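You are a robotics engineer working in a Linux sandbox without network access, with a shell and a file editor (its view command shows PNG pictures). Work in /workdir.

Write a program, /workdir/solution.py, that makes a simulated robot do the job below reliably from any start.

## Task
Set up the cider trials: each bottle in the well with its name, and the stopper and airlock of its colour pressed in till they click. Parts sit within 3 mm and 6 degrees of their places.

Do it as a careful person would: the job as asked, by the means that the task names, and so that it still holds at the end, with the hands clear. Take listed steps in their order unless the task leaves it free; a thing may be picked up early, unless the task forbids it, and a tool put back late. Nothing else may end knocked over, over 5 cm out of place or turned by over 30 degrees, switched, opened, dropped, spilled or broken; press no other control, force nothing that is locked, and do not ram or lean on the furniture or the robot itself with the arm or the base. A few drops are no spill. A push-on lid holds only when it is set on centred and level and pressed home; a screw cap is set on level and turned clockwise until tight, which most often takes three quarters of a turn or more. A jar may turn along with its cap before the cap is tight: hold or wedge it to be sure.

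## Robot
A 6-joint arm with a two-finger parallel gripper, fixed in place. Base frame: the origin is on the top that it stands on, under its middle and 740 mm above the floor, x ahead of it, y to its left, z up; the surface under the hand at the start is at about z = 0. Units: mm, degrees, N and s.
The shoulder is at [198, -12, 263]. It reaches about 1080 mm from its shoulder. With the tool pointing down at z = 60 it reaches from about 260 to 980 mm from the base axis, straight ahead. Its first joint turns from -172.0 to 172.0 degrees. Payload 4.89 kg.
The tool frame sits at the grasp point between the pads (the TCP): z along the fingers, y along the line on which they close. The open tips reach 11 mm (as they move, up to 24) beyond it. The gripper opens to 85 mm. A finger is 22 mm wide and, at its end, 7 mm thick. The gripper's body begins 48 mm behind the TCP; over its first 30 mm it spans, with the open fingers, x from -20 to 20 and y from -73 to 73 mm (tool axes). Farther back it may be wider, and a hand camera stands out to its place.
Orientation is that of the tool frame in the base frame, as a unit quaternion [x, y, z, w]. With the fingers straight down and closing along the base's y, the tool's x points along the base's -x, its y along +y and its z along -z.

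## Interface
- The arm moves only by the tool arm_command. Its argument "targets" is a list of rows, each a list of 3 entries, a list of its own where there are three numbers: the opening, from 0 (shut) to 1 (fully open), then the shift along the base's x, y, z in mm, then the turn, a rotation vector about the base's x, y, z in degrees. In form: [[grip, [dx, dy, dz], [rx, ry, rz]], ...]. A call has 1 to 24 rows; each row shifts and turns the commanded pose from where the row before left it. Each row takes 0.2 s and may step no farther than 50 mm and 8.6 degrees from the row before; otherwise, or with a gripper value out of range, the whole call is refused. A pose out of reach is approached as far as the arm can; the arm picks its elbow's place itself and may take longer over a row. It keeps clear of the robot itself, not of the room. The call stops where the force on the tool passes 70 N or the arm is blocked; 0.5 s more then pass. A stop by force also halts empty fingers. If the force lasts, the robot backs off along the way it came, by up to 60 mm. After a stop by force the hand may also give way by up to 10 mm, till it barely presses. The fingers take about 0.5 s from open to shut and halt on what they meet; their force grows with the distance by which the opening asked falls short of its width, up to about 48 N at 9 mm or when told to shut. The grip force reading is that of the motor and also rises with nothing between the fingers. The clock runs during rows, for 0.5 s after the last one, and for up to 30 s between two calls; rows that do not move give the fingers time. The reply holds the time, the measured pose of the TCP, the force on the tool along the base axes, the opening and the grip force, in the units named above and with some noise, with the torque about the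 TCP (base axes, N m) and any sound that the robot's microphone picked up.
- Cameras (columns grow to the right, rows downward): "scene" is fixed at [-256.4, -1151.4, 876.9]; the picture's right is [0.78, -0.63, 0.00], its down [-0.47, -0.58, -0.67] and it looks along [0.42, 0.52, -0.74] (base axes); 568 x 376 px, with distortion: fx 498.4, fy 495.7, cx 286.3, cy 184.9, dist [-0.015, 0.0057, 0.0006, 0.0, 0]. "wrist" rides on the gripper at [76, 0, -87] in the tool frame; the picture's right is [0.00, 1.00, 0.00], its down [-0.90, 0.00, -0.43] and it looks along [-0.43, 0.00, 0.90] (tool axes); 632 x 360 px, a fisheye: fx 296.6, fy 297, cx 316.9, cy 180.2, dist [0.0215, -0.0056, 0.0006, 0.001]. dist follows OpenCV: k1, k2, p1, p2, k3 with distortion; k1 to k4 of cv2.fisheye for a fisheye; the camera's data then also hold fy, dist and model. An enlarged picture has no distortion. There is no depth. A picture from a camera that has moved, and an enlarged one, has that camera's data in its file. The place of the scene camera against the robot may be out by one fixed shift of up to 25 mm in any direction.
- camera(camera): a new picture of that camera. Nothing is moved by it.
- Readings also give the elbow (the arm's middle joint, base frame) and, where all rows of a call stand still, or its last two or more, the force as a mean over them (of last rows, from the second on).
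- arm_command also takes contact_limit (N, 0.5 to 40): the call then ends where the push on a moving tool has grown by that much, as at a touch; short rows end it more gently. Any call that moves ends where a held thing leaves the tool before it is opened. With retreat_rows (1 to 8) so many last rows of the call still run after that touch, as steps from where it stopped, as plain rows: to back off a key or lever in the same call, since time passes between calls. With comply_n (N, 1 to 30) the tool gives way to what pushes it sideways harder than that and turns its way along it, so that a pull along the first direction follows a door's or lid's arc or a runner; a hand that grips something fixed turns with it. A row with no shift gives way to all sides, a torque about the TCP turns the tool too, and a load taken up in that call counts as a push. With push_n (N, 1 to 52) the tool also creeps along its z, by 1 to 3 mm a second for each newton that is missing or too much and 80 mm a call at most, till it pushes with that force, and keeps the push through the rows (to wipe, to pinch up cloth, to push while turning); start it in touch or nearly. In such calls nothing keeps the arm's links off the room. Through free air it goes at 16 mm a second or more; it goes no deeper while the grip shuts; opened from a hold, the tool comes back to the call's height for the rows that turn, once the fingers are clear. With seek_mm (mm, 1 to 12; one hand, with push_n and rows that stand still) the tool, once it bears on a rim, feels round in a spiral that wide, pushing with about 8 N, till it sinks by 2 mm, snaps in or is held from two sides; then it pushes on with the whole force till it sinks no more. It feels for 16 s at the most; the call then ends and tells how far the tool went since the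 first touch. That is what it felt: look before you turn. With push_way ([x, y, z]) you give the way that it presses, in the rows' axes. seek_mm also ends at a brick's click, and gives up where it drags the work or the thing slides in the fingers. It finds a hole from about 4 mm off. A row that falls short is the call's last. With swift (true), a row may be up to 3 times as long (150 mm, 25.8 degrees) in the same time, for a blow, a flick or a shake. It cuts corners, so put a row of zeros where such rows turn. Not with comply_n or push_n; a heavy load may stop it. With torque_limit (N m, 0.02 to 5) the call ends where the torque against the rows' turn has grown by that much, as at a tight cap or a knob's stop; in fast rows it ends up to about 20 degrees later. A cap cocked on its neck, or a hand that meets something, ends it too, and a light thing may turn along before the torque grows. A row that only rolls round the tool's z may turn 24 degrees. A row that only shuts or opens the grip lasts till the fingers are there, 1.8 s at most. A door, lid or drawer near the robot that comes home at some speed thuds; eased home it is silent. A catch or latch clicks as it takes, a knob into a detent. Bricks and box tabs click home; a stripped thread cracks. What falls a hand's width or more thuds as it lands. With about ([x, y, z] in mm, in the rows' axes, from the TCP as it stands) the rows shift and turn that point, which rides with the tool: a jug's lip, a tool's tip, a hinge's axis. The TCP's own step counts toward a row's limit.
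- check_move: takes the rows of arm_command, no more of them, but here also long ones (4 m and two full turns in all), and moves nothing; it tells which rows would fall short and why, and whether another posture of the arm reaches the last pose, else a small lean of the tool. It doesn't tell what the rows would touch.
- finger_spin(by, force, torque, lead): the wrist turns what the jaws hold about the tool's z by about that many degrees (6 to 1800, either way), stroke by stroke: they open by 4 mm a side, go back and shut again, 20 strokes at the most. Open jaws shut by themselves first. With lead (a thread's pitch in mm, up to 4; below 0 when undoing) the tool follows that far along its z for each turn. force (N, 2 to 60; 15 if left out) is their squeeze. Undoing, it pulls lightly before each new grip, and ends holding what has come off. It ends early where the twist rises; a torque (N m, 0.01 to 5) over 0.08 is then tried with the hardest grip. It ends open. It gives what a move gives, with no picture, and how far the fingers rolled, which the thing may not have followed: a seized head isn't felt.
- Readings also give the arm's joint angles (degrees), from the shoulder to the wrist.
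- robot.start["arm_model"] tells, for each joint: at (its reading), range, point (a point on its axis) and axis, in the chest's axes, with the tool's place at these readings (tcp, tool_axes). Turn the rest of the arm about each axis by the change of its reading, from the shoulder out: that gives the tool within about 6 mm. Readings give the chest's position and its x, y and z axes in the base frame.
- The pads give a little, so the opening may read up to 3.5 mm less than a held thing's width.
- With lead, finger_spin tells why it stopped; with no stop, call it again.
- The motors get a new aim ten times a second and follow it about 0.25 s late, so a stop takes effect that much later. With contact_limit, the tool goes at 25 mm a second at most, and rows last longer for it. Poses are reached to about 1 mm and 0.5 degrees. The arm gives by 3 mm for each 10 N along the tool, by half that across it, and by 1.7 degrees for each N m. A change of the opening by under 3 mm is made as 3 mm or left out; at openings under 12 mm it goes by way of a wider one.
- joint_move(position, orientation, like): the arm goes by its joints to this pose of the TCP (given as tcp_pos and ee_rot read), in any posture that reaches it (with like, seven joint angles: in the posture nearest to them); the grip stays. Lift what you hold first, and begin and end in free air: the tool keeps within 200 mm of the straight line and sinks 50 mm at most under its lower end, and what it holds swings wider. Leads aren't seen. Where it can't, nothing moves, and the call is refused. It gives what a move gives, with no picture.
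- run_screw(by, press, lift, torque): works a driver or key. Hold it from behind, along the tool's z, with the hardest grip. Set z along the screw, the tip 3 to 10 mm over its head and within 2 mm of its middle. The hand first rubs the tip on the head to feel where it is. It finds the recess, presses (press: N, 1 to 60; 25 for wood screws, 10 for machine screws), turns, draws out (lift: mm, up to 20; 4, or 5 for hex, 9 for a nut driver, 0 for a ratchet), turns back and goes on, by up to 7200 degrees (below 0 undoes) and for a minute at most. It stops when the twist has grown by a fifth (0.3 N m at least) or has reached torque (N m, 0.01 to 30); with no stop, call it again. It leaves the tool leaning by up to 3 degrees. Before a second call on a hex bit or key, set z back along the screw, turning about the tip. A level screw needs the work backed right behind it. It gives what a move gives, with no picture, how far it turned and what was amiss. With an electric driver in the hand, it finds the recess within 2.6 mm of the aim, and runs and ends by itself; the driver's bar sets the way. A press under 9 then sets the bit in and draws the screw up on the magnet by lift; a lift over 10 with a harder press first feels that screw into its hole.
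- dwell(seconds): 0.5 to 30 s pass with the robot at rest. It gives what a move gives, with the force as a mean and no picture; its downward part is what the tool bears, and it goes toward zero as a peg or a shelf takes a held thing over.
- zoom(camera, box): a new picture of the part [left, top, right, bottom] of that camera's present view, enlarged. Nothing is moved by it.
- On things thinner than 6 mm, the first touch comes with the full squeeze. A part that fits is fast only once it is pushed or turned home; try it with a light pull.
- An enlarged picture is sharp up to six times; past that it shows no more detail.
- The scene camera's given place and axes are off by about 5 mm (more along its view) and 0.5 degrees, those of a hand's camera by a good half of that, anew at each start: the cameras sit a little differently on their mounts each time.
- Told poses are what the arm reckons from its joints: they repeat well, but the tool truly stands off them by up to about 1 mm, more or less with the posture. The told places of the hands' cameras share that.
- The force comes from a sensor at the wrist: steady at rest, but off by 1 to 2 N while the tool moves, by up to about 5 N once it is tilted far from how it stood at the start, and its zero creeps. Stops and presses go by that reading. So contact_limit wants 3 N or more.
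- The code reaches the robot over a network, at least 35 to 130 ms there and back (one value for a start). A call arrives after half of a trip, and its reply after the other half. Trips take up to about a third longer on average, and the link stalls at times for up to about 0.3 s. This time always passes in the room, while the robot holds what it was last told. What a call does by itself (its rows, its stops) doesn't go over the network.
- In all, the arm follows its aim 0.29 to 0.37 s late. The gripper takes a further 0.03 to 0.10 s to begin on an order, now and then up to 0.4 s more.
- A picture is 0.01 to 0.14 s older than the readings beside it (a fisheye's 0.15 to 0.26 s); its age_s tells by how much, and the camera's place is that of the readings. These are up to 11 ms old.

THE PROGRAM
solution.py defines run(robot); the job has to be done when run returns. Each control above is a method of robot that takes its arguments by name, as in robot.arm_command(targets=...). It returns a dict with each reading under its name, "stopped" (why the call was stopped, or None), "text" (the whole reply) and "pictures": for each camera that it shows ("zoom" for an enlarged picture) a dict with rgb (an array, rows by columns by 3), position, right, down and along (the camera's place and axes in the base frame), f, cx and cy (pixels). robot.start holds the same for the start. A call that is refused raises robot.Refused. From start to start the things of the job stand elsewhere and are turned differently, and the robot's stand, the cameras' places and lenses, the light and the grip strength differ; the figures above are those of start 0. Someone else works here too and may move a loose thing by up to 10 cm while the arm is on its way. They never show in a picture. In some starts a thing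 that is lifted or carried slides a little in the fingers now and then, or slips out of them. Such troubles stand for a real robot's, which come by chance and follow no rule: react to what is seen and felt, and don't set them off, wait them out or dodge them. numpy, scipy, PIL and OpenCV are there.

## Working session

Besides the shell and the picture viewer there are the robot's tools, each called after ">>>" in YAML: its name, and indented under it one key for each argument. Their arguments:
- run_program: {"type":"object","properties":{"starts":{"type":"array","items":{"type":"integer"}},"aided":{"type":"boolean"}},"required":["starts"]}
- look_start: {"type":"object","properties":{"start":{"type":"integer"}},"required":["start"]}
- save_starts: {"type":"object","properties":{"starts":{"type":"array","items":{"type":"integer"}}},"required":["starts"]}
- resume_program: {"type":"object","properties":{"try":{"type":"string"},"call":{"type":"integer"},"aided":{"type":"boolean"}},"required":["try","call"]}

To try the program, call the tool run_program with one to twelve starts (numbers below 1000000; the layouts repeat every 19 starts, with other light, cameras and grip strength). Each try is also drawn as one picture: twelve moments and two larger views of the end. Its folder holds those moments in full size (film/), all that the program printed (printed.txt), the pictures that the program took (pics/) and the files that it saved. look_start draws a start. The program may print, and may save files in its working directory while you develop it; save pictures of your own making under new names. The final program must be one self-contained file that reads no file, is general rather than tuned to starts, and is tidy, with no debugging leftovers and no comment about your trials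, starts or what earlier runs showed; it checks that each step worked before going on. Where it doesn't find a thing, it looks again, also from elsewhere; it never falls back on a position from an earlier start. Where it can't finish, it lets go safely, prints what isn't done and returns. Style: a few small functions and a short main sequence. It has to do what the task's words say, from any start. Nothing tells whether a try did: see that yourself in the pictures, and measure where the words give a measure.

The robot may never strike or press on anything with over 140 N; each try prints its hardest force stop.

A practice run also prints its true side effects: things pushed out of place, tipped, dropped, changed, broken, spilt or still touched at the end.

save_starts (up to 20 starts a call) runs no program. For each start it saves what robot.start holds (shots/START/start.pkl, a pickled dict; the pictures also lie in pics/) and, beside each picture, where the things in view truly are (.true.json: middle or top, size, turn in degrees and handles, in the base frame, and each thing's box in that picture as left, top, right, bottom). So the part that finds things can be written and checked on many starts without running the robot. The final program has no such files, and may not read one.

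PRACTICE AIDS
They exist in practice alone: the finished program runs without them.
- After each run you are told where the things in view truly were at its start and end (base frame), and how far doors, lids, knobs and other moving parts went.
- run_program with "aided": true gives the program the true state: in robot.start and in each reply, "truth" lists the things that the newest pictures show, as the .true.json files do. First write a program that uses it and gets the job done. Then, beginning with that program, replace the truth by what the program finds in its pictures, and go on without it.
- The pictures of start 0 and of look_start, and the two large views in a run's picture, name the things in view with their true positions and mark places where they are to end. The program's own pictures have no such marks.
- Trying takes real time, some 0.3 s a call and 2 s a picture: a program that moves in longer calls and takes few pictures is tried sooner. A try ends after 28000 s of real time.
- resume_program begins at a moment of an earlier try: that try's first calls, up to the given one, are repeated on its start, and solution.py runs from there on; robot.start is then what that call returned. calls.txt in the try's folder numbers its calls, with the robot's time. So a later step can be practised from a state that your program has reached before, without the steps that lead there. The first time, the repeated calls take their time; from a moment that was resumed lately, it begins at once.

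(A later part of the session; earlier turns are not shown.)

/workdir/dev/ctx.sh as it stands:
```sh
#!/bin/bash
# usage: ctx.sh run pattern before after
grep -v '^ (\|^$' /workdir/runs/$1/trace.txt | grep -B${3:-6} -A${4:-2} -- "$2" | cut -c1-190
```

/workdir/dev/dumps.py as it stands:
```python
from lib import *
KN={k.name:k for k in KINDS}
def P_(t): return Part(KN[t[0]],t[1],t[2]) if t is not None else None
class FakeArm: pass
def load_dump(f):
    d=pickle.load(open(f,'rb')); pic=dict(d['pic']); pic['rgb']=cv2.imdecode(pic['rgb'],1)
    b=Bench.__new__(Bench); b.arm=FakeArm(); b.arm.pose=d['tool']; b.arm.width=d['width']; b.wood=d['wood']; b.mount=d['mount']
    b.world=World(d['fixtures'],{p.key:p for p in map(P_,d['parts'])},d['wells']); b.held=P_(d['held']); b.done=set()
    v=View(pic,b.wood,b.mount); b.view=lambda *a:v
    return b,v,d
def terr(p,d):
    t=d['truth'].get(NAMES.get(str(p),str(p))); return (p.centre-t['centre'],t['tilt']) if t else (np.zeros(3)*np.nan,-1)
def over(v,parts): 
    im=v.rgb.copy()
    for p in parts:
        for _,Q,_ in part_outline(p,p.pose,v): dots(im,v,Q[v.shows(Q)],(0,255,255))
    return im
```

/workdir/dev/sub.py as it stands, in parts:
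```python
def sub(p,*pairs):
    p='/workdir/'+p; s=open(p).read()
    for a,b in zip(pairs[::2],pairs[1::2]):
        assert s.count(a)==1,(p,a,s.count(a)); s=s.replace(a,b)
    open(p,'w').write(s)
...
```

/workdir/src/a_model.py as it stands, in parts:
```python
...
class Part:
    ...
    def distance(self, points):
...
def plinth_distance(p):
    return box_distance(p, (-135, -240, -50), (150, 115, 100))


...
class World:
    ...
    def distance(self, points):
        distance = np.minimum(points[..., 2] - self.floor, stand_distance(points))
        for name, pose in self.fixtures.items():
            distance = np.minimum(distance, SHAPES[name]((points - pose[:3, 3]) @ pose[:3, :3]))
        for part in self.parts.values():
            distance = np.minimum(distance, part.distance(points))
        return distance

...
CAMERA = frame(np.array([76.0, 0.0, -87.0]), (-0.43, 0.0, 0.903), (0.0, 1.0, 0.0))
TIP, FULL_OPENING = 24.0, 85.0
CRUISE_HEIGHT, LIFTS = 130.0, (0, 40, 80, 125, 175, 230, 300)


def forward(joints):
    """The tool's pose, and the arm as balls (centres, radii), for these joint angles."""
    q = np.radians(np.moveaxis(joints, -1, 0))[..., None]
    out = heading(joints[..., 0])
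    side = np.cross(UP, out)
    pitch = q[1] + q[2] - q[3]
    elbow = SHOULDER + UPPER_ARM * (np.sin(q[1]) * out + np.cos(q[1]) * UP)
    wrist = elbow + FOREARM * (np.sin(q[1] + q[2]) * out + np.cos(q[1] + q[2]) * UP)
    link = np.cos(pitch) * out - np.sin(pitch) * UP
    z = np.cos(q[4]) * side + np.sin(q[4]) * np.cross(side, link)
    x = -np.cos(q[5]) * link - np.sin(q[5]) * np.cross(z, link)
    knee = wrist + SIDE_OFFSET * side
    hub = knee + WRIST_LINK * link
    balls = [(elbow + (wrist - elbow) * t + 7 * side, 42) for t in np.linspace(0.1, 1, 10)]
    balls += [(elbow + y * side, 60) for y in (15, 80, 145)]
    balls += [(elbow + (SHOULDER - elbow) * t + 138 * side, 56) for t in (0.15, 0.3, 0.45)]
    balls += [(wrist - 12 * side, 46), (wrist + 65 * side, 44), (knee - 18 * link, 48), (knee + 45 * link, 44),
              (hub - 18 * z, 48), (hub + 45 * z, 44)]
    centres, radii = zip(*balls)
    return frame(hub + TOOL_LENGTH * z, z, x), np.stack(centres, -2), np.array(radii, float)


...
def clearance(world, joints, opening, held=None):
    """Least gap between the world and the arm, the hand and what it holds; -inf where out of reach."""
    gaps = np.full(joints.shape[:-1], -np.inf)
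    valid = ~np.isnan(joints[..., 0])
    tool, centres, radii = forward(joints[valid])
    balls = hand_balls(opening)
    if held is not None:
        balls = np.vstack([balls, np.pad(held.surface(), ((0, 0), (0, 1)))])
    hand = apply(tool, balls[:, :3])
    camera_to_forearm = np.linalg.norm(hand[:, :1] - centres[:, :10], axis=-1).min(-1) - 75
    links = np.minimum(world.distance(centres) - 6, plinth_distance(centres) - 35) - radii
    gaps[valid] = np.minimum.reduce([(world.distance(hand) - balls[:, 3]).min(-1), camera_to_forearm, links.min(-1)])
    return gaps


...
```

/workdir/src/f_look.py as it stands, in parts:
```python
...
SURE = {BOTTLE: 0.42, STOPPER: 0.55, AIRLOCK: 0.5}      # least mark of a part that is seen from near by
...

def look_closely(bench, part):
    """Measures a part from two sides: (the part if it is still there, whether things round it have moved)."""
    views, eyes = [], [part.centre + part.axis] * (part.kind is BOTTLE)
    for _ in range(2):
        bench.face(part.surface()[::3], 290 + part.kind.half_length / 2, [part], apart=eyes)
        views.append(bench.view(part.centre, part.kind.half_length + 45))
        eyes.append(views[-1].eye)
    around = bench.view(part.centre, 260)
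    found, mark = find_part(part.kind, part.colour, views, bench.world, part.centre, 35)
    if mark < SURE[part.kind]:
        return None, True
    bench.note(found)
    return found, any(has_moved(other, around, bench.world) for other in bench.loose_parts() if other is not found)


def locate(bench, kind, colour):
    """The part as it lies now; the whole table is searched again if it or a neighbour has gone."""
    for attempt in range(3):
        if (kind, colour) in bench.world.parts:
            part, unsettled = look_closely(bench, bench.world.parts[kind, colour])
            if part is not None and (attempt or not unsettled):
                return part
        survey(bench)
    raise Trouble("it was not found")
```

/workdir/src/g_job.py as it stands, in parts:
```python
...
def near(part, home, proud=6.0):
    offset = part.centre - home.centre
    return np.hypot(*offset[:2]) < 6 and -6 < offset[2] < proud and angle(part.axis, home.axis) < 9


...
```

```bash
cd /workdir && cat dev/t_mc.py dev/t_mc2.py; echo ======; grep -v '^ (\|^$' runs/019_start18/trace.txt | sed -n '/^\[18[0-9] /,/^\[21[0-9] /p' | cut -c1-200;  grep -v '^ (\|^$' runs/019_start18/trace.txt | tail -22 | cut -c1-200
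```

```text
# Monte Carlo: a part is moved / dropped somewhere at its stage; can the planner finish it?
from t_plan import *
def lay(W,p,rng,mode):
    for _ in range(300):
        d=rng.uniform(30,100)*heading(rng.uniform(0,360))
        if mode=='move': q=p.at(shifted(p.pose,d)); 
        else:
            tilt={'bottle':90,'stopper':rng.choice([65,65,90,180]),'airlock':89}[p.kind.name]
            ax=np.sin(np.radians(tilt))*heading(rng.uniform(0,360))+np.cos(np.radians(tilt))*UP
            t=rng.uniform(0,1); q=p.at(frame(p.centre*t+(1-t)*W.home(*p.key).centre+d*.7,ax))
        q=q.at(shifted(q.pose,-lowest_point(q.kind,q.centre[None],q.axis[None])[0]*UP))
        if replace(W.changed(drop=[p]),floor=-99).distance(q.surface()).min()>2: return q
def aside(W,p,most=180):
    return best_transfer(W,p,[t for t in spare_places(W,p) if angle(t.axis,UP)<most])
def solve(W,key):
    log=[]
    for _ in range(8):
        p=W.parts[key]
        if key[0] is STOPPER and angle(p.axis,UP)>45:
            c,g,t=aside(W,p,1)
            if g: W=W.changed(add=[t]); log.append(f'up{c:.0f}'); continue
        c,g,t=best_transfer(W,p,[W.home(*key)])
        if g: return True,log+[f'home{c:.0f}']
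        c,g,t=aside(W,p)
        if g: W=W.changed(add=[t]); log.append(f'aside{c:.0f}'); continue
        try: tool,way=best_shove(W,p)
        except Trouble: return False,log
        W=W.changed(add=[p.at(shifted(p.pose,.85*way))]); log.append(f"shove{(W.fixtures['rack'][:3,:3].T@way).round()} tilt{angle(tool[:3,2],-UP):.0f}")
    return False,log
def one(a):
    s,seed=a; rng=np.random.default_rng(seed*100+s); W=load(s); keys=[(k,c) for k in KINDS for c in sorted(COLOURS,key=lambda c:-np.linalg.norm(W.home(k,c).centre))]
    for key in keys:
        if rng.random()<float(sys.argv[2]):
            q=lay(W,W.parts[key],rng,sys.argv[1]) if sys.argv[1]!='none' else W.parts[key]
            if q is not None:
                V=W.changed(add=[q]); t=time.time(); ok,log=solve(V,key); t=time.time()-t
                loc=apply(np.linalg.inv(W.fixtures['rack']),q.centre[None])[0]
                if not ok: pickle.dump((V.fixtures,[(p.kind.name,p.colour,p.pose) for p in V.parts.values()],V.wells,str(q)),open(f'/tmp/mc_{sys.argv[1]}_{s}_{seed}_{keys.index(key)}.pkl','wb'))
                print('ok  ' if ok else 'FAIL',s,seed,keys.index(key),q,f't{angle(q.axis,UP):.0f}',loc.round(),log,f'{t:.0f}s',flush=True)
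        W=W.changed(add=[W.home(*key)])
if __name__=='__main__':
    from multiprocessing import Pool
    Pool(2).map(one,[(s,seed) for seed in range(int(sys.argv[3])) for s in S],1)
from t_mc import *
def one(f):
    fx,ps,wells,name=pickle.load(open(f,'rb')); W=World(fx,{(KN[k],c):Part(KN[k],c,p) for k,c,p in ps},wells); c,k=name.split(); t=time.time()
    p=W.parts[KN[k],c]; R=np.linalg.inv(fx['rack'])@p.pose
    print(f[5:],name,R[:3,3].round(),R[:3,2],solve(W,(KN[k],c)),round(time.time()-t),flush=True)
from multiprocessing import Pool
Pool(2).map(one,glob.glob('/tmp/mc_*.pkl'),1)
======
[183 344s] find_part green airlock 0.82 err[ 0.3 -1.1  0.5] tilt89/89 
[183 344s] best_transfer green airlock c32 w31+16 phi-80 tilt13 
[186 350s] sight_part green airlock moved[ 0.3 -0.3 -0.1] sup0.62 err[ 0.6 -1.4  0.4] tilt89/89 
[190 357s]     cmd {'contact_limit': 8.0} [587.4, -409.9, 36.6] F [0.1, 0.0, 0.1] w 47.2 0.1   
[192 361s] pick w32.0 g41.6 F[-0.1  0.4 -1. ] 
[194 368s] hover c12 
[195 368s]   held [-2.1 -0.4 -0.6 -0.  -0.6 -0.3] sup0.49 w32.0 g41.6  err[ 0.2 -1.4 -0.6] tilt1/1
[195 368s] measure_seat [-0.7  1.9  0. ] sup0.66 
[197 373s]     cmd {'contact_limit': 8.0} [498.5, -290.7, 200.9] F [3.0, -5.7, 0.1] w 32.0 41.7  stopped in row 2: TOUCH 
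[197 373s] enter True left[ 0.3 -0.2  1.7] F[ 3.  -5.7  0.1] 
[203 379s]     cmd {} [498.7, -290.6, 199.3] F [7.1, -5.8, 24.9] w 32.0 42.6 snap  
[206 384s] insert True 
[207 384s] sight_part green airlock moved[-2.7  6.  -1.7] sup0.64 err[-2.4  4.6 -2.2] tilt0/0 
[207 384s] install green airlock done=False
[212 389s] find_part yellow airlock 0.88 err[ 0.6 -1.   0.2] tilt89/89 
[248 458s]   held [ 1.2  1.3 -1.2 -0.  -0.4  0.3] sup0.87 w31.6 g42.0  err[ 0.7 -1.8 -0.1] tilt0/0
[248 458s] measure_seat [0. 0. 0.] sup0.00 
[251 462s]     cmd {'contact_limit': 8.0} [353.9, -158.5, 220.0] F [1.4, -2.9, -1.2] w 31.6 42.6   
[252 462s]   held [-0.3  0.2 -0.3 -0.  -0.5  0. ] sup0.79 w31.6 g42.6  err[ 0.4 -1.2 -0. ] tilt1/0
[252 462s] measure_seat [1.  1.2 0. ] sup0.73 
[256 468s]     cmd {'contact_limit': 8.0} [354.1, -157.4, 191.9] F [0.4, -3.3, -3.3] w 31.6 42.2 snap stopped in row 1: TOUCH 
[256 468s] enter True left[-0.3 -0.2  0. ] F[ 0.4 -3.3 -3.3] 
[258 471s] insert True 
[259 471s] sight_part red airlock moved[ 2.5  2.9 -0.1] sup0.79 err[ 1.6 -0.1 -0. ] tilt0/0 
[259 471s] install red airlock done=True
[264 477s] find_part green airlock 0.52 err[ 3.5 -2.5 -0.3] tilt0/0 
[268 485s]     cmd {'contact_limit': 8.0} [494.8, -275.9, 245.4] F [-0.5, 0.4, 1.3] w 0.0 30.7  stopped in row 2: TOUCH 
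[278 494s]     cmd {} [495.6, -277.5, 245.2] F [-3.3, 4.9, 46.8] w 0.0 32.7   
[279 495s]     cmd {} [496.1, -277.4, 245.2] F [-4.8, 4.6, 51.8] w 0.0 32.9   
[282 500s] press_from_above True 
[283 500s] sight_part green airlock moved[ 0.7  0.2 -0.3] sup0.62 err[ 1.  -1.2 -0.8] tilt0/0 
[283 500s] install green airlock done=True
 
[285 504s] sight_part red airlock moved[ 0.7  2.2 -0. ] sup0.54 err[-0.2 -0.8  0. ] tilt0/0 
[286 504s] sight_part yellow airlock moved[-0.6  2.   0.6] sup0.80 err[-0.9 -0.7  0.4] tilt0/0 
[287 504s] sight_part green airlock moved[ 0.6  1.1 -0.2] sup0.47 err[ 0.9 -0.3 -0.6] tilt0/0 
[287 504s] check_rack 9 
```

```bash
cd /workdir && export PYTHONPATH=dev:$PYTHONPATH OPENBLAS_NUM_THREADS=1 && python3 - <<'E'
from dumps import *
for f in sorted(glob.glob('runs/019_start17/d1[3-7]*.pkl')):
    b,v,d=load_dump(f); t=d['truth']['red stopper']; print(f,t['centre'],t['tilt'],d['tool'][:3,3],d['fixtures']['board'][:3,3])
E
sed -n 138,152p runs/019_start17/calls.txt; ls runs/019_start17/pics | sed -n 1,200p | tr '\n' ' '; grep -c "left the tool" runs/01[4-9]*/trace.txt | grep -v ':0'; grep "didn't come up\|get hold" runs/01[4-9]*/trace.txt | grep ' pick '
```

```text
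runs/019_start17/d132_sight.pkl [805.0, -381.0, 13.0] 0 [ 533.1 -241.   225. ] [ 741.31 -460.01   -2.09]
runs/019_start17/d140_sight.pkl [805.0, -381.0, 13.0] 0 [ 804.  -378.2   94. ] [ 741.31 -460.01   -2.09]
runs/019_start17/d168_sight.pkl [720.0, -310.0, 12.0] 65 [ 744.1 -335.5   82.1] [ 741.75 -459.64   -1.48]
runs/019_start17/d176_held.pkl [521.0, -483.0, 57.0] 1 [ 508.8 -478.1   78.7] [ 741.75 -459.64   -1.48]
138 251.4 s arm_command
139 254.9 s arm_command
140 254.9 s zoom
141 256.1 s arm_command
142 259.2 s arm_command
143 260.7 s arm_command
144 262.2 s arm_command
145 263.6 s arm_command
146 265.8 s arm_command
147 265.9 s zoom
148 268.2 s arm_command
149 268.2 s zoom
150 268.3 s zoom
151 272.1 s arm_command
152 272.1 s zoom
000_scene.json 000_scene.png 000_wrist.json 000_wrist.png 001_wrist.json 001_wrist.png 002_scene.json 002_scene.png 004_zoom.json 004_zoom.png 007_zoom.json 007_zoom.png 009_zoom.json 009_zoom.png 012_zoom.json 012_zoom.png 014_zoom.json 014_zoom.png 017_zoom.json 017_zoom.png 019_zoom.json 019_zoom.png 022_zoom.json 022_zoom.png 026_zoom.json 026_zoom.png 029_zoom.json 029_zoom.png 031_zoom.json 031_zoom.png 032_zoom.json 032_zoom.png 036_zoom.json 036_zoom.png 044_zoom.json 044_zoom.png 050_zoom.json 050_zoom.png 052_zoom.json 052_zoom.png 055_zoom.json 055_zoom.png 056_zoom.json 056_zoom.png 060_zoom.json 060_zoom.png 071_zoom.json 071_zoom.png 077_zoom.json 077_zoom.png 079_zoom.json 079_zoom.png 082_zoom.json 082_zoom.png 083_zoom.json 083_zoom.png 087_zoom.json 087_zoom.png 095_zoom.json 095_zoom.png 103_zoom.json 103_zoom.png 105_zoom.json 105_zoom.png 108_zoom.json 108_zoom.png 109_zoom.json 109_zoom.png 113_zoom.json 113_zoom.png 120_zoom.json 120_zoom.png 133_zoom.json 133_zoom.png 135_zoom.json 135_zoom.png 137_zoom.json 137_zoom.png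 138_zoom.json 138_zoom.png 142_zoom.json 142_zoom.png 151_zoom.json 151_zoom.png 158_zoom.json 158_zoom.png 161_zoom.json 161_zoom.png 163_zoom.json 163_zoom.png 164_zoom.json 164_zoom.png 167_zoom.json 167_zoom.png 175_zoom.json 175_zoom.png 177_zoom.json 177_zoom.png 178_zoom.json 178_zoom.png 180_zoom.json 180_zoom.png 183_zoom.json 183_zoom.png 185_zoom.json 185_zoom.png 187_zoom.json 187_zoom.png 189_zoom.json 189_zoom.png 192_zoom.json 192_zoom.png 194_zoom.json 194_zoom.png 195_zoom.json 195_zoom.png 198_zoom.json 198_zoom.png 207_zoom.json 207_zoom.png 216_zoom.json 216_zoom.png 218_zoom.json 218_zoom.png 219_zoom.json 219_zoom.png 222_zoom.json 222_zoom.png 231_zoom.json 231_zoom.png 237_zoom.json 237_zoom.png 239_zoom.json 239_zoom.png 241_zoom.json 241_zoom.png 242_zoom.json 242_zoom.png 247_zoom.json 247_zoom.png 255_zoom.json 255_zoom.png 267_zoom.json 267_zoom.png 269_zoom.json 269_zoom.png 272_zoom.json 272_zoom.png 273_zoom.json 273_zoom.png 276_zoom.json 276_zoom.png 283_zoom.json 283_zoom.png 286_zoom.json 286_zoom.png 287_zoom.json 287_zoom.png 291_zoom.json 291_zoom.png 299_zoom.json 299_zoom.png 306_zoom.json 306_zoom.png 309_zoom.json 309_zoom.png 311_zoom.json 311_zoom.png 314_zoom.json 314_zoom.png 316_zoom.json 316_zoom.png 318_zoom.json 318_zoom.png 320_zoom.json 320_zoom.png 322_zoom.json 322_zoom.png 323_zoom.json 323_zoom.png 328_zoom.json 328_zoom.png 337_zoom.json 337_zoom.png 352_zoom.json 352_zoom.png 355_zoom.json 355_zoom.png 356_zoom.json 356_zoom.png 357_zoom.json 357_zoom.png runs/014_start1/trace.txt:1
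runs/016_start13/trace.txt:4
runs/016_start16/trace.txt:1
runs/016_start2/trace.txt:6
runs/016_start3/trace.txt:1
runs/016_start4/trace.txt:6
runs/019_start1/trace.txt:6
runs/019_start12/trace.txt:1
runs/019_start14/trace.txt:3
runs/019_start17/trace.txt:1
runs/016_start13/trace.txt:[99 204s] pick TROUBLE it didn't come up with the hand
runs/016_start2/trace.txt:[178 368s] pick TROUBLE it didn't come up with the hand
runs/016_start4/trace.txt:[142 297s] pick TROUBLE it didn't come up with the hand
runs/019_start1/trace.txt:[128 247s] pick TROUBLE it didn't come up with the hand
runs/019_start17/trace.txt:[145 264s] pick TROUBLE the fingers didn't get hold of it
```

```bash
cd /workdir && grep "left the tool" runs/01[4-9]*/trace.txt | cut -c1-200; dev/ctx.sh 019_start1 "pick TROUBLE" 8 6; dev/ctx.sh 019_start14 "left the tool" 6 6
```

```text
runs/014_start1/trace.txt:[99 236s]     cmd {} [374.5, -687.1, 39.9] F [-0.1, 0.2, 0.4] w 25.9 7.0  stopped in row 3: the held thing left the tool 
runs/016_start13/trace.txt:[98 203s]     cmd {} [253.3, -660.1, 27.2] F [0.5, -0.9, -1.3] w 25.7 12.9  stopped in row 3: the held thing left the tool 
runs/016_start13/trace.txt:[99 204s]     cmd {} [253.5, -660.1, 70.6] F [0.2, -0.4, -1.2] w 23.3 0.0  stopped in row 4: the held thing left the tool 
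runs/016_start13/trace.txt:[136 270s]     cmd {} [305.9, -677.2, 40.1] F [-0.3, -0.5, 0.8] w 25.7 8.7  stopped in row 3: the held thing left the tool 
runs/016_start13/trace.txt:[194 374s]     cmd {} [21.7, -558.7, 34.6] F [0.1, -0.2, 0.5] w 25.9 8.8  stopped in row 3: the held thing left the tool 
runs/016_start16/trace.txt:[116 257s]     cmd {} [532.2, -103.8, 41.9] F [0.4, -0.4, 0.5] w 25.2 6.3  stopped in row 3: the held thing left the tool 
runs/016_start2/trace.txt:[81 189s]     cmd {} [340.8, -205.5, 319.1] F [0.0, 0.0, 0.0] w 0.0 31.6  stopped in row 4: the held thing left the tool 
runs/016_start2/trace.txt:[147 324s]     cmd {} [47.0, -703.7, 40.1] F [-0.5, -0.2, 0.9] w 25.0 5.9  stopped in row 3: the held thing left the tool 
runs/016_start2/trace.txt:[177 366s]     cmd {} [111.4, -474.0, 41.0] F [-0.7, 0.2, 0.5] w 25.3 11.3  stopped in row 3: the held thing left the tool 
runs/016_start2/trace.txt:[178 368s]     cmd {} [111.5, -473.8, 81.6] F [-0.8, 0.6, 0.1] w 23.7 0.1  stopped in row 3: the held thing left the tool 
runs/016_start2/trace.txt:[190 390s]     cmd {} [368.2, -471.6, 40.8] F [-0.9, 0.0, 0.3] w 25.6 6.5  stopped in row 3: the held thing left the tool 
runs/016_start2/trace.txt:[222 446s]     cmd {} [111.6, -475.7, 40.3] F [-0.8, 0.2, 0.2] w 25.3 5.3  stopped in row 3: the held thing left the tool 
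runs/016_start3/trace.txt:[214 428s]     cmd {} [384.0, -462.4, 36.2] F [-1.0, -0.5, 1.0] w 25.7 6.5  stopped in row 3: the held thing left the tool 
runs/016_start4/trace.txt:[111 249s]     cmd {} [112.3, -512.2, 41.1] F [0.3, 0.1, 0.3] w 25.5 7.2  stopped in row 3: the held thing left the tool 
runs/016_start4/trace.txt:[141 296s]     cmd {} [97.3, -865.8, 41.5] F [0.5, 0.3, 0.2] w 25.2 10.6  stopped in row 3: the held thing left the tool 
runs/016_start4/trace.txt:[142 297s]     cmd {} [97.5, -865.4, 82.2] F [0.2, 0.0, -0.3] w 23.7 0.1  stopped in row 3: the held thing left the tool 
runs/016_start4/trace.txt:[155 320s]     cmd {} [316.8, -529.8, 41.5] F [0.4, 0.5, 0.1] w 25.2 6.7  stopped in row 3: the held thing left the tool 
runs/016_start4/trace.txt:[214 418s]     cmd {} [52.9, -573.5, 31.4] F [1.3, -0.2, -0.9] w 25.5 5.3  stopped in row 3: the held thing left the tool 
runs/016_start4/trace.txt:[256 483s]     cmd {} [52.6, -575.4, 32.0] F [-0.2, 0.0, 0.5] w 25.9 5.7  stopped in row 3: the held thing left the tool 
runs/019_start1/trace.txt:[97 198s]     cmd {} [373.9, -687.3, 40.4] F [0.2, 0.2, 0.3] w 24.8 10.8  stopped in row 3: the held thing left the tool 
runs/019_start1/trace.txt:[127 246s]     cmd {} [191.0, -918.3, 41.9] F [0.2, 0.2, 0.6] w 24.8 13.4  stopped in row 3: the held thing left the tool 
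runs/019_start1/trace.txt:[128 247s]     cmd {} [190.9, -918.2, 86.2] F [0.4, -0.4, 0.1] w 22.8 0.0  stopped in row 4: the held thing left the tool 
runs/019_start1/trace.txt:[139 266s]     cmd {} [220.2, -667.9, 39.5] F [0.0, 0.5, 0.7] w 24.0 13.1  stopped in row 3: the held thing left the tool 
runs/019_start1/trace.txt:[169 329s]     cmd {} [203.1, -894.7, 33.0] F [1.3, 0.0, 2.6] w 24.4 14.6  stopped in row 3: the held thing left the tool 
runs/019_start1/trace.txt:[188 363s]     cmd {} [52.0, -680.4, 40.7] F [0.3, 0.2, 0.1] w 24.4 9.4  stopped in row 3: the held thing left the tool 
runs/019_start12/trace.txt:[215 350s]     cmd {} [-83.6, -733.7, 228.6] F [0.2, 0.9, -0.9] w 20.4 0.0 thud stopped in row 15: the held thing left the tool 
runs/019_start14/trace.txt:[110 231s]     cmd {} [706.5, -629.5, 40.0] F [0.3, 0.3, 0.8] w 24.4 16.7  stopped in row 3: the held thing left the tool 
runs/019_start14/trace.txt:[131 265s]     cmd {} [671.7, -402.7, 39.6] F [0.3, 0.2, 0.5] w 24.1 9.9  stopped in row 3: the held thing left the tool 
runs/019_start14/trace.txt:[157 306s]     cmd {} [610.4, -673.2, 40.0] F [0.4, 0.4, 0.8] w 24.4 9.9  stopped in row 3: the held thing left the tool 
runs/019_start17/trace.txt:[245 435s]     cmd {} [676.4, -546.7, 137.7] F [0.6, -0.4, 0.8] w 22.9 0.0  stopped in row 6: the held thing left the tool 
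[114 221s] sight_part green stopper moved[0.4 2.  0.8] sup0.86 err[-0.9 -0.2  0.9] tilt0/0 
[114 221s] install green stopper done=True
[119 228s] find_part yellow stopper 0.91 err[-1.4 -1.7  0. ] tilt0/0 
[119 228s] best_transfer yellow stopper c35 w28+16 phi10 tilt10 
[122 237s] sight_part yellow stopper moved[0.3 1.7 0.6] sup0.89 err[-1.2 -0.   0.6] tilt0/0 
[126 244s]     cmd {'contact_limit': 8.0} [190.7, -917.8, 41.7] F [0.3, 0.3, 0.8] w 44.4 0.0   
[127 246s]     cmd {} [191.0, -918.3, 41.9] F [0.2, 0.2, 0.6] w 24.8 13.4  stopped in row 3: the held thing left the tool 
[128 247s]     cmd {} [190.9, -918.2, 86.2] F [0.4, -0.4, 0.1] w 22.8 0.0  stopped in row 4: the held thing left the tool 
[128 247s] pick TROUBLE it didn't come up with the hand
[128 247s] install TROUBLE it didn't come up with the hand
[128 247s] let_go  
[133 252s] find_part red stopper 0.86 err[-1.9 -1.6  0. ] tilt0/0 
[133 252s] best_transfer red stopper c34 w28+16 phi0 tilt0 
[136 260s] sight_part red stopper moved[0.5 1.2 0.5] sup0.79 err[-1.4 -0.4  0.5] tilt0/0 
[138 265s]     cmd {'contact_limit': 8.0} [220.2, -668.1, 40.2] F [0.2, 0.4, 0.5] w 44.9 0.1   
[99 209s] sight_part red bottle moved[-0.9  0.4  0.2] sup0.64 err[-1.4  1.6  0.4] tilt0/0 
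[99 209s] install red bottle done=True
[104 216s] find_part green stopper 0.92 err[-1.5  1.6  0. ] tilt0/0 
[104 216s] best_transfer green stopper c33 w28+16 phi0 tilt0 
[107 225s] sight_part green stopper moved[ 0.4 -0.1  0.6] sup0.89 err[-1.1  1.5  0.6] tilt0/0 
[109 229s]     cmd {'contact_limit': 8.0} [706.5, -629.5, 39.8] F [-0.1, 0.5, 1.0] w 44.7 0.2   
[110 231s]     cmd {} [706.5, -629.5, 40.0] F [0.3, 0.3, 0.8] w 24.4 16.7  stopped in row 3: the held thing left the tool 
[111 232s] pick w24.4 g11.7 F[0.1 0.1 0.1] 
[112 236s] hover c16 
[113 236s]   held [-1.3 -1.   0.5  0.1 -0.6 -0. ] sup0.78 w24.4 g11.9  err[-1.1  0.6 -0.6] tilt1/0
[113 236s] measure_seat [0.2 0.1 0. ] sup0.75 
[117 242s]     cmd {'contact_limit': 8.0} [526.8, -375.7, 168.3] F [0.4, -0.2, -1.0] w 28.4 36.0 snap stopped in row 2: TOUCH 
[117 242s] enter True left[ 0.1  0.3 -0. ] F[ 0.4 -0.2 -1. ] 
--
[120 245s] sight_part green stopper moved[0.3 1.3 0.8] sup0.84 err[-0.8  0.8  0.4] tilt0/0 
[120 245s] install green stopper done=True
[125 250s] find_part yellow stopper 0.92 err[-0.5  1.7  0. ] tilt0/0 
[125 250s] best_transfer yellow stopper c32 w28+16 phi0 tilt0 
[128 259s] sight_part yellow stopper moved[-0.1 -1.8  0.4] sup0.75 err[-0.6 -0.1  0.4] tilt0/0 
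[130 264s]     cmd {'contact_limit': 8.0} [671.7, -402.8, 39.6] F [0.2, 0.2, 0.8] w 44.4 0.0   
[131 265s]     cmd {} [671.7, -402.7, 39.6] F [0.3, 0.2, 0.5] w 24.1 9.9  stopped in row 3: the held thing left the tool 
[132 267s] pick w24.1 g9.3 F[0.2 0.2 0.1] 
[133 271s] hover c16 
[134 271s]   held [ 0.9 -0.9  0.7  0.2 -0.9 -0. ] sup0.83 w24.1 g9.6  err[-0.7  0.3 -0.6] tilt1/0
[134 271s] measure_seat [-0.1 -0.2  0. ] sup0.72 
[136 275s]     cmd {'contact_limit': 8.0} [462.9, -315.3, 169.4] F [-0.3, 0.6, 2.4] w 27.5 31.6  stopped in row 2: TOUCH 
[136 275s] enter True left[-0.1 -0.1  0.4] F[-0.3  0.6  2.4] 
--
[146 285s] sight_part yellow stopper moved[0.3 1.3 0.7] sup0.74 err[-0.5  1.4  0.9] tilt0/0 
[146 285s] install yellow stopper done=True
[151 291s] find_part red stopper 0.91 err[0.3 1.  0. ] tilt0/0 
[151 291s] best_transfer red stopper c31 w28+16 phi0 tilt0 (3.1s)
[154 300s] sight_part red stopper moved[0.2 0.7 0.6] sup0.89 err[0.5 1.6 0.6] tilt0/0 
[156 304s]     cmd {'contact_limit': 8.0} [610.4, -673.1, 39.7] F [0.5, 0.7, 0.8] w 44.4 0.1   
[157 306s]     cmd {} [610.4, -673.2, 40.0] F [0.4, 0.4, 0.8] w 24.4 9.9  stopped in row 3: the held thing left the tool 
[158 308s] pick w24.4 g9.0 F[ 0.3  0.2 -0.5] 
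[159 312s] hover c16 
[160 312s]   held [ 1.1 -0.3  1.9  0.1  1.2 -0. ] sup0.75 w24.4 g9.2  err[-0.2  1.3  1.5] tilt2/3
[160 312s] measure_seat [-0.2 -0.   0. ] sup0.70 
[164 318s]     cmd {'contact_limit': 8.0} [399.2, -251.0, 172.9] F [0.0, 0.7, 1.6] w 27.5 33.6  stopped in row 2: TOUCH 
[164 318s] enter True left[ 0.5 -0.3  2.1] F[0.  0.7 1.6] 
```

```bash
cd /workdir && export PYTHONPATH=dev:$PYTHONPATH OPENBLAS_NUM_THREADS=1 && cat dev/t_plan.py dev/sub.py && (time python3 dev/t_mc.py none 1 1 > /tmp/mc_none_old.txt); grep -c ok /tmp/mc_none_old.txt; grep -v "\['home[0-9]*'\]" /tmp/mc_none_old.txt
```

```text
from lib import *
F=pickle.load(open('dev/found.pkl','rb')); KN={k.name:k for k in KINDS}
def load(s):
    fx,ps,wells,mt=F[s]
    return World(fx,{(KN[k],c):at_rest(Part(KN[k],c,p)) for (k,c),p in ps.items()},wells)
def desc(W,part,plan):
    if plan[1] is None: return 'NONE!!!'
    c,g,t=plan; G=np.linalg.inv(part.pose)@g.tool
    pl=access(W,t,G[None],g.width)[0]
    phi=angle(G[:3,2],-UP)*np.sign(-G[2,0]+1e-9)
    return f'c{c:.0f} w{g.width:.0f}+{g.opening-g.width:.0f} phi{phi:.0f} tilt{angle(g.tool[:3,2],-UP):.0f} pick{g.cost:.0f} pl{pl.cost:.0f}+{pl.opening-pl.width:.0f}'
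def one(s):
    W=load(s); out=f'--- {s} '
    for p in list(W.parts.values()):
        if min(W.home(BOTTLE,c).distance(p.surface()).min() for c in COLOURS)<3:
            plan=best_transfer(W,p,spare_places(W,p)); out+=f'CLEAR {p} {desc(W,p,plan)}\n'
            if plan[1]: W=W.changed(add=[plan[2]])
    for k in KINDS:
        for c in sorted(COLOURS,key=lambda c:-np.linalg.norm(W.home(k,c).centre[:2])):
            p=W.parts[k,c]; t=time.time(); plan=best_transfer(W,p,[W.home(k,c)]); t=time.time()-t
            if plan[0]>(26 if k is BOTTLE else 38): out+=f'\n{str(p):15s} t{angle(p.axis,UP):4.0f} z{p.centre[2]:3.0f} {desc(W,p,plan)} [{t:.1f}s]'
            if plan[0]>60:
                t=time.time(); plan=best_transfer(W,p,spare_places(W,p)); out+=f'   ASIDE {desc(W,p,plan)} [{time.time()-t:.1f}s]'
                if plan[1]: W=W.changed(add=[plan[2]]); out+=' THEN '+desc(W,plan[2],best_transfer(W,plan[2],[W.home(k,c)]))
            W=W.changed(add=[W.home(k,c)])
    print(out,flush=True)
if __name__=='__main__':
    from multiprocessing import Pool

    Pool(2).map(one,[int(a) for a in sys.argv[1:]] or S,1)
def sub(p,*pairs):
    p='/workdir/'+p; s=open(p).read()
    for a,b in zip(pairs[::2],pairs[1::2]):
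        assert s.count(a)==1,(p,a,s.count(a)); s=s.replace(a,b)
    open(p,'w').write(s)
def between(p,a,b,new):
    p='/workdir/'+p; s=open(p).read(); i=s.index(a); j=s.index(b,i+1) if b else len(s); open(p,'w').write(s[:i]+new+s[j:])
160
ok   0 0 5 red stopper t62 [175.  24.  13.] ['up33', 'home37'] 6s
ok   3 0 3 green stopper t61 [190. -84.  13.] ['up32', 'home31'] 8s
FAIL 2 0 7 yellow airlock t0 [94.  0. 49.] [] 8s
ok   10 0 7 yellow airlock t94 [158. -19.  25.] ['aside43', 'home32'] 5s
ok   13 0 3 green stopper t158 [198.   8.  17.] ['aside43', 'up39', 'home31'] 16s
ok   16 0 3 green stopper t64 [172.  23.  13.] ['up35', 'home31'] 6s
FAIL 18 0 7 yellow airlock t53 [-2. -5. 36.] [] 10s
real	4m33.313s
user	7m41.551s
sys	0m7.361s
```

```bash
cd /workdir && export PYTHONPATH=dev:$PYTHONPATH OPENBLAS_NUM_THREADS=1 && cp -r src /tmp/src_019 && python3 - <<'E'
from sub import *
sub('src/a_model.py',
'''    balls = [(elbow + (wrist - elbow) * t + 7 * side, 42) for t in np.linspace(0.1, 1, 10)]
''','''    balls = [(elbow + (wrist - elbow) * t + 7 * side, 42) for t in np.linspace(0.1, 1, 10)]
''' ,
'''    links = np.minimum(world.distance(centres) - 6, plinth_distance(centres) - 35) - radii
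''','''    links = np.minimum(world.distance(centres) - LINK_MARGIN, plinth_distance(centres) - 35) - radii
''',
'''TIP, FULL_OPENING = 24.0, 85.0
''','''TIP, FULL_OPENING = 24.0, 85.0
LINK_MARGIN = 30.0      # the joints' housings stand out beyond the balls that they are taken for
''')
sub('src/g_job.py','np.hypot(*offset[:2]) < 6 and','np.hypot(*offset[:2]) < 8 and')
sub('src/f_look.py',
'def look_closely(bench, part):','def look_closely(bench, part, least_mark):',
'    if mark < SURE[part.kind]:\n','    if mark < least_mark:\n',
'look_closely(bench, bench.world.parts[kind, colour])','look_closely(bench, bench.world.parts[kind, colour], SURE[kind] - 0.05 * attempt)')
E
(time python3 dev/t_mc.py none 1 1 > /tmp/mc_none_new.txt); grep -c ok /tmp/mc_none_new.txt; grep -v "\['home[0-9]*'\]" /tmp/mc_none_new.txt; diff <(sort /tmp/mc_none_old.txt | sed 's/ [0-9]*s$//') <(sort /tmp/mc_none_new.txt| sed 's/ [0-9]*s$//')
```

```text
160
ok   0 0 5 red stopper t62 [175.  24.  13.] ['up33', 'home40'] 5s
ok   1 0 8 red airlock t90 [-64. 108.  16.] ['aside26', 'home28'] 8s
ok   3 0 3 green stopper t61 [190. -84.  13.] ['up32', 'home31'] 8s
FAIL 2 0 7 yellow airlock t0 [94.  0. 49.] [] 11s
ok   7 0 8 red airlock t89 [164.  73.  17.] ['aside38', 'home37'] 8s
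ok   10 0 7 yellow airlock t94 [158. -19.  25.] ['aside44', 'home37'] 5s
ok   12 0 8 red airlock t89 [ 27. 155.  16.] ['aside29', 'home44'] 5s
ok   13 0 3 green stopper t158 [198.   8.  17.] ['aside43', 'up40', 'home31'] 15s
ok   16 0 3 green stopper t64 [172.  23.  13.] ['up35', 'home31'] 6s
FAIL 18 0 7 yellow airlock t53 [-2. -5. 36.] [] 9s
3,13c3,13
< ok   0 0 0 green bottle t0 [  -6. -131.   68.] ['home25']
< ok   0 0 1 yellow bottle t0 [  31. -229.   69.] ['home38']
< ok   0 0 2 red bottle t0 [-220.    4.   67.] ['home22']
< ok   0 0 3 green stopper t0 [134. 100.  13.] ['home31']
< ok   0 0 4 yellow stopper t0 [243. 118.  13.] ['home31']
< ok   0 0 5 red stopper t62 [175.  24.  13.] ['up33', 'home37']
< ok   0 0 6 green airlock t89 [ 242. -156.   18.] ['home25']
< ok   0 0 7 yellow airlock t89 [387. 101.  17.] ['home36']
< ok   0 0 8 red airlock t88 [42. 72. 16.] ['home33']
< ok   1 0 0 green bottle t0 [ 113. -118.   67.] ['home20']
< ok   1 0 1 yellow bottle t0 [-237.  171.   67.] ['home19']
---
> ok   0 0 0 green bottle t0 [  -6. -131.   68.] ['home34']
> ok   0 0 1 yellow bottle t0 [  31. -229.   69.] ['home40']
> ok   0 0 2 red bottle t0 [-220.    4.   67.] ['home24']
> ok   0 0 3 green stopper t0 [134. 100.  13.] ['home33']
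> ok   0 0 4 yellow stopper t0 [243. 118.  13.] ['home32']
> ok   0 0 5 red stopper t62 [175.  24.  13.] ['up33', 'home40']
> ok   0 0 6 green airlock t89 [ 242. -156.   18.] ['home26']
> ok   0 0 7 yellow airlock t89 [387. 101.  17.] ['home44']
> ok   0 0 8 red airlock t88 [42. 72. 16.] ['home34']
> ok   1 0 0 green bottle t0 [ 113. -118.   67.] ['home24']
> ok   1 0 1 yellow bottle t0 [-237.  171.   67.] ['home20']
19,34c19,34
< ok   1 0 7 yellow airlock t88 [  11. -120.   16.] ['home31']
< ok   1 0 8 red airlock t90 [-64. 108.  16.] ['home31']
< ok   10 0 0 green bottle t0 [-118.  125.   67.] ['home19']
< ok   10 0 1 yellow bottle t0 [ -58. -130.   68.] ['home27']
< ok   10 0 2 red bottle t0 [-222.   70.   67.] ['home19']
< ok   10 0 3 green stopper t0 [  21. -189.   13.] ['home37']
< ok   10 0 4 yellow stopper t0 [ 153. -224.   14.] ['home38']
< ok   10 0 5 red stopper t0 [116.  84.  13.] ['home33']
< ok   10 0 6 green airlock t89 [ 241. -171.   17.] ['home28']
< ok   10 0 7 yellow airlock t94 [158. -19.  25.] ['aside43', 'home32']
< ok   10 0 8 red airlock t89 [29. 72. 16.] ['home55']
< ok   12 0 0 green bottle t0 [   4. -137.   68.] ['home25']
< ok   12 0 1 yellow bottle t0 [-109. -191.   68.] ['home35']
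< ok   12 0 2 red bottle t0 [-91. 144.  67.] ['home19']
< ok   12 0 3 green stopper t0 [ 318. -107.   14.] ['home31']
< ok   12 0 4 yellow stopper t0 [345. -10.  18.] ['home34']
---
> ok   1 0 7 yellow airlock t88 [  11. -120.   16.] ['home37']
> ok   1 0 8 red airlock t90 [-64. 108.  16.] ['aside26', 'home28']
> ok   10 0 0 green bottle t0 [-118.  125.   67.] ['home20']
> ok   10 0 1 yellow bottle t0 [ -58. -130.   68.] ['home29']
> ok   10 0 2 red bottle t0 [-222.   70.   67.] ['home21']
> ok   10 0 3 green stopper t0 [  21. -189.   13.] ['home50']
> ok   10 0 4 yellow stopper t0 [ 153. -224.   14.] ['home47']
> ok   10 0 5 red stopper t0 [116.  84.  13.] ['home34']
> ok   10 0 6 green airlock t89 [ 241. -171.   17.] ['home35']
> ok   10 0 7 yellow airlock t94 [158. -19.  25.] ['aside44', 'home37']
> ok   10 0 8 red airlock t89 [29. 72. 16.] ['home64']
> ok   12 0 0 green bottle t0 [   4. -137.   68.] ['home36']
> ok   12 0 1 yellow bottle t0 [-109. -191.   68.] ['home44']
> ok   12 0 2 red bottle t0 [-91. 144.  67.] ['home21']
> ok   12 0 3 green stopper t0 [ 318. -107.   14.] ['home32']
> ok   12 0 4 yellow stopper t0 [345. -10.  18.] ['home35']
37,40c37,40
< ok   12 0 7 yellow airlock t89 [217. -84.  17.] ['home29']
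< ok   12 0 8 red airlock t89 [ 27. 155.  16.] ['home39']
< ok   13 0 0 green bottle t0 [ 24. 154.  67.] ['home19']
< ok   13 0 1 yellow bottle t0 [-149. -131.   68.] ['home24']
---
> ok   12 0 7 yellow airlock t89 [217. -84.  17.] ['home35']
> ok   12 0 8 red airlock t89 [ 27. 155.  16.] ['aside29', 'home44']
> ok   13 0 0 green bottle t0 [ 24. 154.  67.] ['home20']
> ok   13 0 1 yellow bottle t0 [-149. -131.   68.] ['home27']
42c42
< ok   13 0 3 green stopper t158 [198.   8.  17.] ['aside43', 'up39', 'home31']
---
> ok   13 0 3 green stopper t158 [198.   8.  17.] ['aside43', 'up40', 'home31']
45,47c45,47
< ok   13 0 6 green airlock t89 [ 205. -174.   18.] ['home27']
< ok   13 0 7 yellow airlock t89 [ -43. -138.   17.] ['home38']
< ok   13 0 8 red airlock t89 [117. 136.  16.] ['home41']
---
> ok   13 0 6 green airlock t89 [ 205. -174.   18.] ['home28']
> ok   13 0 7 yellow airlock t89 [ -43. -138.   17.] ['home62']
> ok   13 0 8 red airlock t89 [117. 136.  16.] ['home42']
56,58c56,58
< ok   14 0 8 red airlock t89 [270.  93.  18.] ['home27']
< ok   15 0 0 green bottle t0 [-208. -104.   68.] ['home20']
< ok   15 0 1 yellow bottle t0 [ -64. -136.   68.] ['home20']
---
> ok   14 0 8 red airlock t89 [270.  93.  18.] ['home28']
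> ok   15 0 0 green bottle t0 [-208. -104.   68.] ['home22']
> ok   15 0 1 yellow bottle t0 [ -64. -136.   68.] ['home21']
62c62
< ok   15 0 5 red stopper t0 [-61. 170.  13.] ['home31']
---
> ok   15 0 5 red stopper t0 [-61. 170.  13.] ['home33']
64c64
< ok   15 0 7 yellow airlock t89 [  37. -121.   17.] ['home34']
---
> ok   15 0 7 yellow airlock t89 [  37. -121.   17.] ['home40']
67c67
< ok   16 0 1 yellow bottle t0 [-197. -184.   67.] ['home22']
---
> ok   16 0 1 yellow bottle t0 [-197. -184.   67.] ['home23']
83c83
< ok   17 0 8 red airlock t89 [ 68. 148.  15.] ['home42']
---
> ok   17 0 8 red airlock t89 [ 68. 148.  15.] ['home60']
86c86
< ok   18 0 2 red bottle t0 [-117. -176.   68.] ['home19']
---
> ok   18 0 2 red bottle t0 [-117. -176.   68.] ['home20']
91,96c91,96
< ok   18 0 8 red airlock t89 [275.  21.  17.] ['home26']
< ok   2 0 0 green bottle t0 [ -1. -98.  68.] ['home22']
< ok   2 0 1 yellow bottle t0 [ -7. 142.  68.] ['home19']
< ok   2 0 2 red bottle t0 [-198.  138.   68.] ['home19']
< ok   2 0 3 green stopper t0 [ 303. -159.   14.] ['home31']
< ok   2 0 4 yellow stopper t0 [ 73. -96.  14.] ['home33']
---
> ok   18 0 8 red airlock t89 [275.  21.  17.] ['home30']
> ok   2 0 0 green bottle t0 [ -1. -98.  68.] ['home25']
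> ok   2 0 1 yellow bottle t0 [ -7. 142.  68.] ['home20']
> ok   2 0 2 red bottle t0 [-198.  138.   68.] ['home20']
> ok   2 0 3 green stopper t0 [ 303. -159.   14.] ['home33']
> ok   2 0 4 yellow stopper t0 [ 73. -96.  14.] ['home44']
99c99
< ok   2 0 8 red airlock t87 [ 157. -124.   17.] ['home33']
---
> ok   2 0 8 red airlock t87 [ 157. -124.   17.] ['home50']
109c109
< ok   4 0 0 green bottle t0 [-184.  -47.   68.] ['home19']
---
> ok   4 0 0 green bottle t0 [-184.  -47.   68.] ['home21']
112c112
< ok   4 0 3 green stopper t0 [  13. -143.   13.] ['home32']
---
> ok   4 0 3 green stopper t0 [  13. -143.   13.] ['home36']
116,117c116,117
< ok   4 0 7 yellow airlock t90 [ 36. 130.  17.] ['home36']
< ok   4 0 8 red airlock t88 [352. 102.  16.] ['home41']
---
> ok   4 0 7 yellow airlock t90 [ 36. 130.  17.] ['home41']
> ok   4 0 8 red airlock t88 [352. 102.  16.] ['home50']
119,120c119,120
< ok   5 0 1 yellow bottle t0 [ -84. -116.   68.] ['home19']
< ok   5 0 2 red bottle t0 [  28. -161.   68.] ['home20']
---
> ok   5 0 1 yellow bottle t0 [ -84. -116.   68.] ['home20']
> ok   5 0 2 red bottle t0 [  28. -161.   68.] ['home22']
123c123
< ok   5 0 5 red stopper t0 [ 103. -125.   13.] ['home31']
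---
> ok   5 0 5 red stopper t0 [ 103. -125.   13.] ['home32']
125c125
< ok   5 0 7 yellow airlock t89 [315. -61.  17.] ['home39']
---
> ok   5 0 7 yellow airlock t89 [315. -61.  17.] ['home41']
128,129c128,129
< ok   6 0 1 yellow bottle t0 [ -66. -241.   67.] ['home31']
< ok   6 0 2 red bottle t0 [-214.  -53.   66.] ['home20']
---
> ok   6 0 1 yellow bottle t0 [ -66. -241.   67.] ['home43']
> ok   6 0 2 red bottle t0 [-214.  -53.   66.] ['home23']
132c132
< ok   6 0 5 red stopper t0 [224.  51.  13.] ['home31']
---
> ok   6 0 5 red stopper t0 [224.  51.  13.] ['home32']
136,138c136,138
< ok   7 0 0 green bottle t0 [-171.  161.   69.] ['home20']
< ok   7 0 1 yellow bottle t0 [  24. -146.   68.] ['home27']
< ok   7 0 2 red bottle t0 [-34. 122.  69.] ['home20']
---
> ok   7 0 0 green bottle t0 [-171.  161.   69.] ['home22']
> ok   7 0 1 yellow bottle t0 [  24. -146.   68.] ['home37']
> ok   7 0 2 red bottle t0 [-34. 122.  69.] ['home22']
140,146c140,146
< ok   7 0 4 yellow stopper t0 [126. -96.  13.] ['home34']
< ok   7 0 5 red stopper t0 [ 34. 112.  14.] ['home31']
< ok   7 0 6 green airlock t89 [ 159. -157.   16.] ['home30']
< ok   7 0 7 yellow airlock t89 [ 213. -108.   16.] ['home30']
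< ok   7 0 8 red airlock t89 [164.  73.  17.] ['home41']
< ok   8 0 0 green bottle t0 [ -79. -104.   68.] ['home19']
< ok   8 0 1 yellow bottle t0 [ -77. -224.   69.] ['home23']
---
> ok   7 0 4 yellow stopper t0 [126. -96.  13.] ['home37']
> ok   7 0 5 red stopper t0 [ 34. 112.  14.] ['home32']
> ok   7 0 6 green airlock t89 [ 159. -157.   16.] ['home31']
> ok   7 0 7 yellow airlock t89 [ 213. -108.   16.] ['home34']
> ok   7 0 8 red airlock t89 [164.  73.  17.] ['aside38', 'home37']
> ok   8 0 0 green bottle t0 [ -79. -104.   68.] ['home20']
> ok   8 0 1 yellow bottle t0 [ -77. -224.   69.] ['home26']
149c149
< ok   8 0 4 yellow stopper t0 [383. 104.  14.] ['home40']
---
> ok   8 0 4 yellow stopper t0 [383. 104.  14.] ['home41']
151c151
< ok   8 0 6 green airlock t87 [418.  48.  17.] ['home44']
---
> ok   8 0 6 green airlock t87 [418.  48.  17.] ['home46']
153,159c153,159
< ok   8 0 8 red airlock t89 [ 40. 109.  16.] ['home33']
< ok   9 0 0 green bottle t0 [-168.  169.   67.] ['home19']
< ok   9 0 1 yellow bottle t0 [-213.  -64.   66.] ['home23']
< ok   9 0 2 red bottle t0 [-283.   28.   67.] ['home21']
< ok   9 0 3 green stopper t0 [  -7. -130.   12.] ['home36']
< ok   9 0 4 yellow stopper t0 [76. 91. 13.] ['home32']
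< ok   9 0 5 red stopper t0 [  -2. -229.   12.] ['home41']
---
> ok   8 0 8 red airlock t89 [ 40. 109.  16.] ['home44']
> ok   9 0 0 green bottle t0 [-168.  169.   67.] ['home21']
> ok   9 0 1 yellow bottle t0 [-213.  -64.   66.] ['home28']
> ok   9 0 2 red bottle t0 [-283.   28.   67.] ['home23']
> ok   9 0 3 green stopper t0 [  -7. -130.   12.] ['home39']
> ok   9 0 4 yellow stopper t0 [76. 91. 13.] ['home33']
> ok   9 0 5 red stopper t0 [  -2. -229.   12.] ['home49']
161,162c161,162
< ok   9 0 7 yellow airlock t89 [292.  34.  17.] ['home30']
< ok   9 0 8 red airlock t89 [411.  24.  17.] ['home34']
---
> ok   9 0 7 yellow airlock t89 [292.  34.  17.] ['home31']
> ok   9 0 8 red airlock t89 [411.  24.  17.] ['home41']
real	4m45.765s
user	7m48.825s
sys	0m7.724s
```

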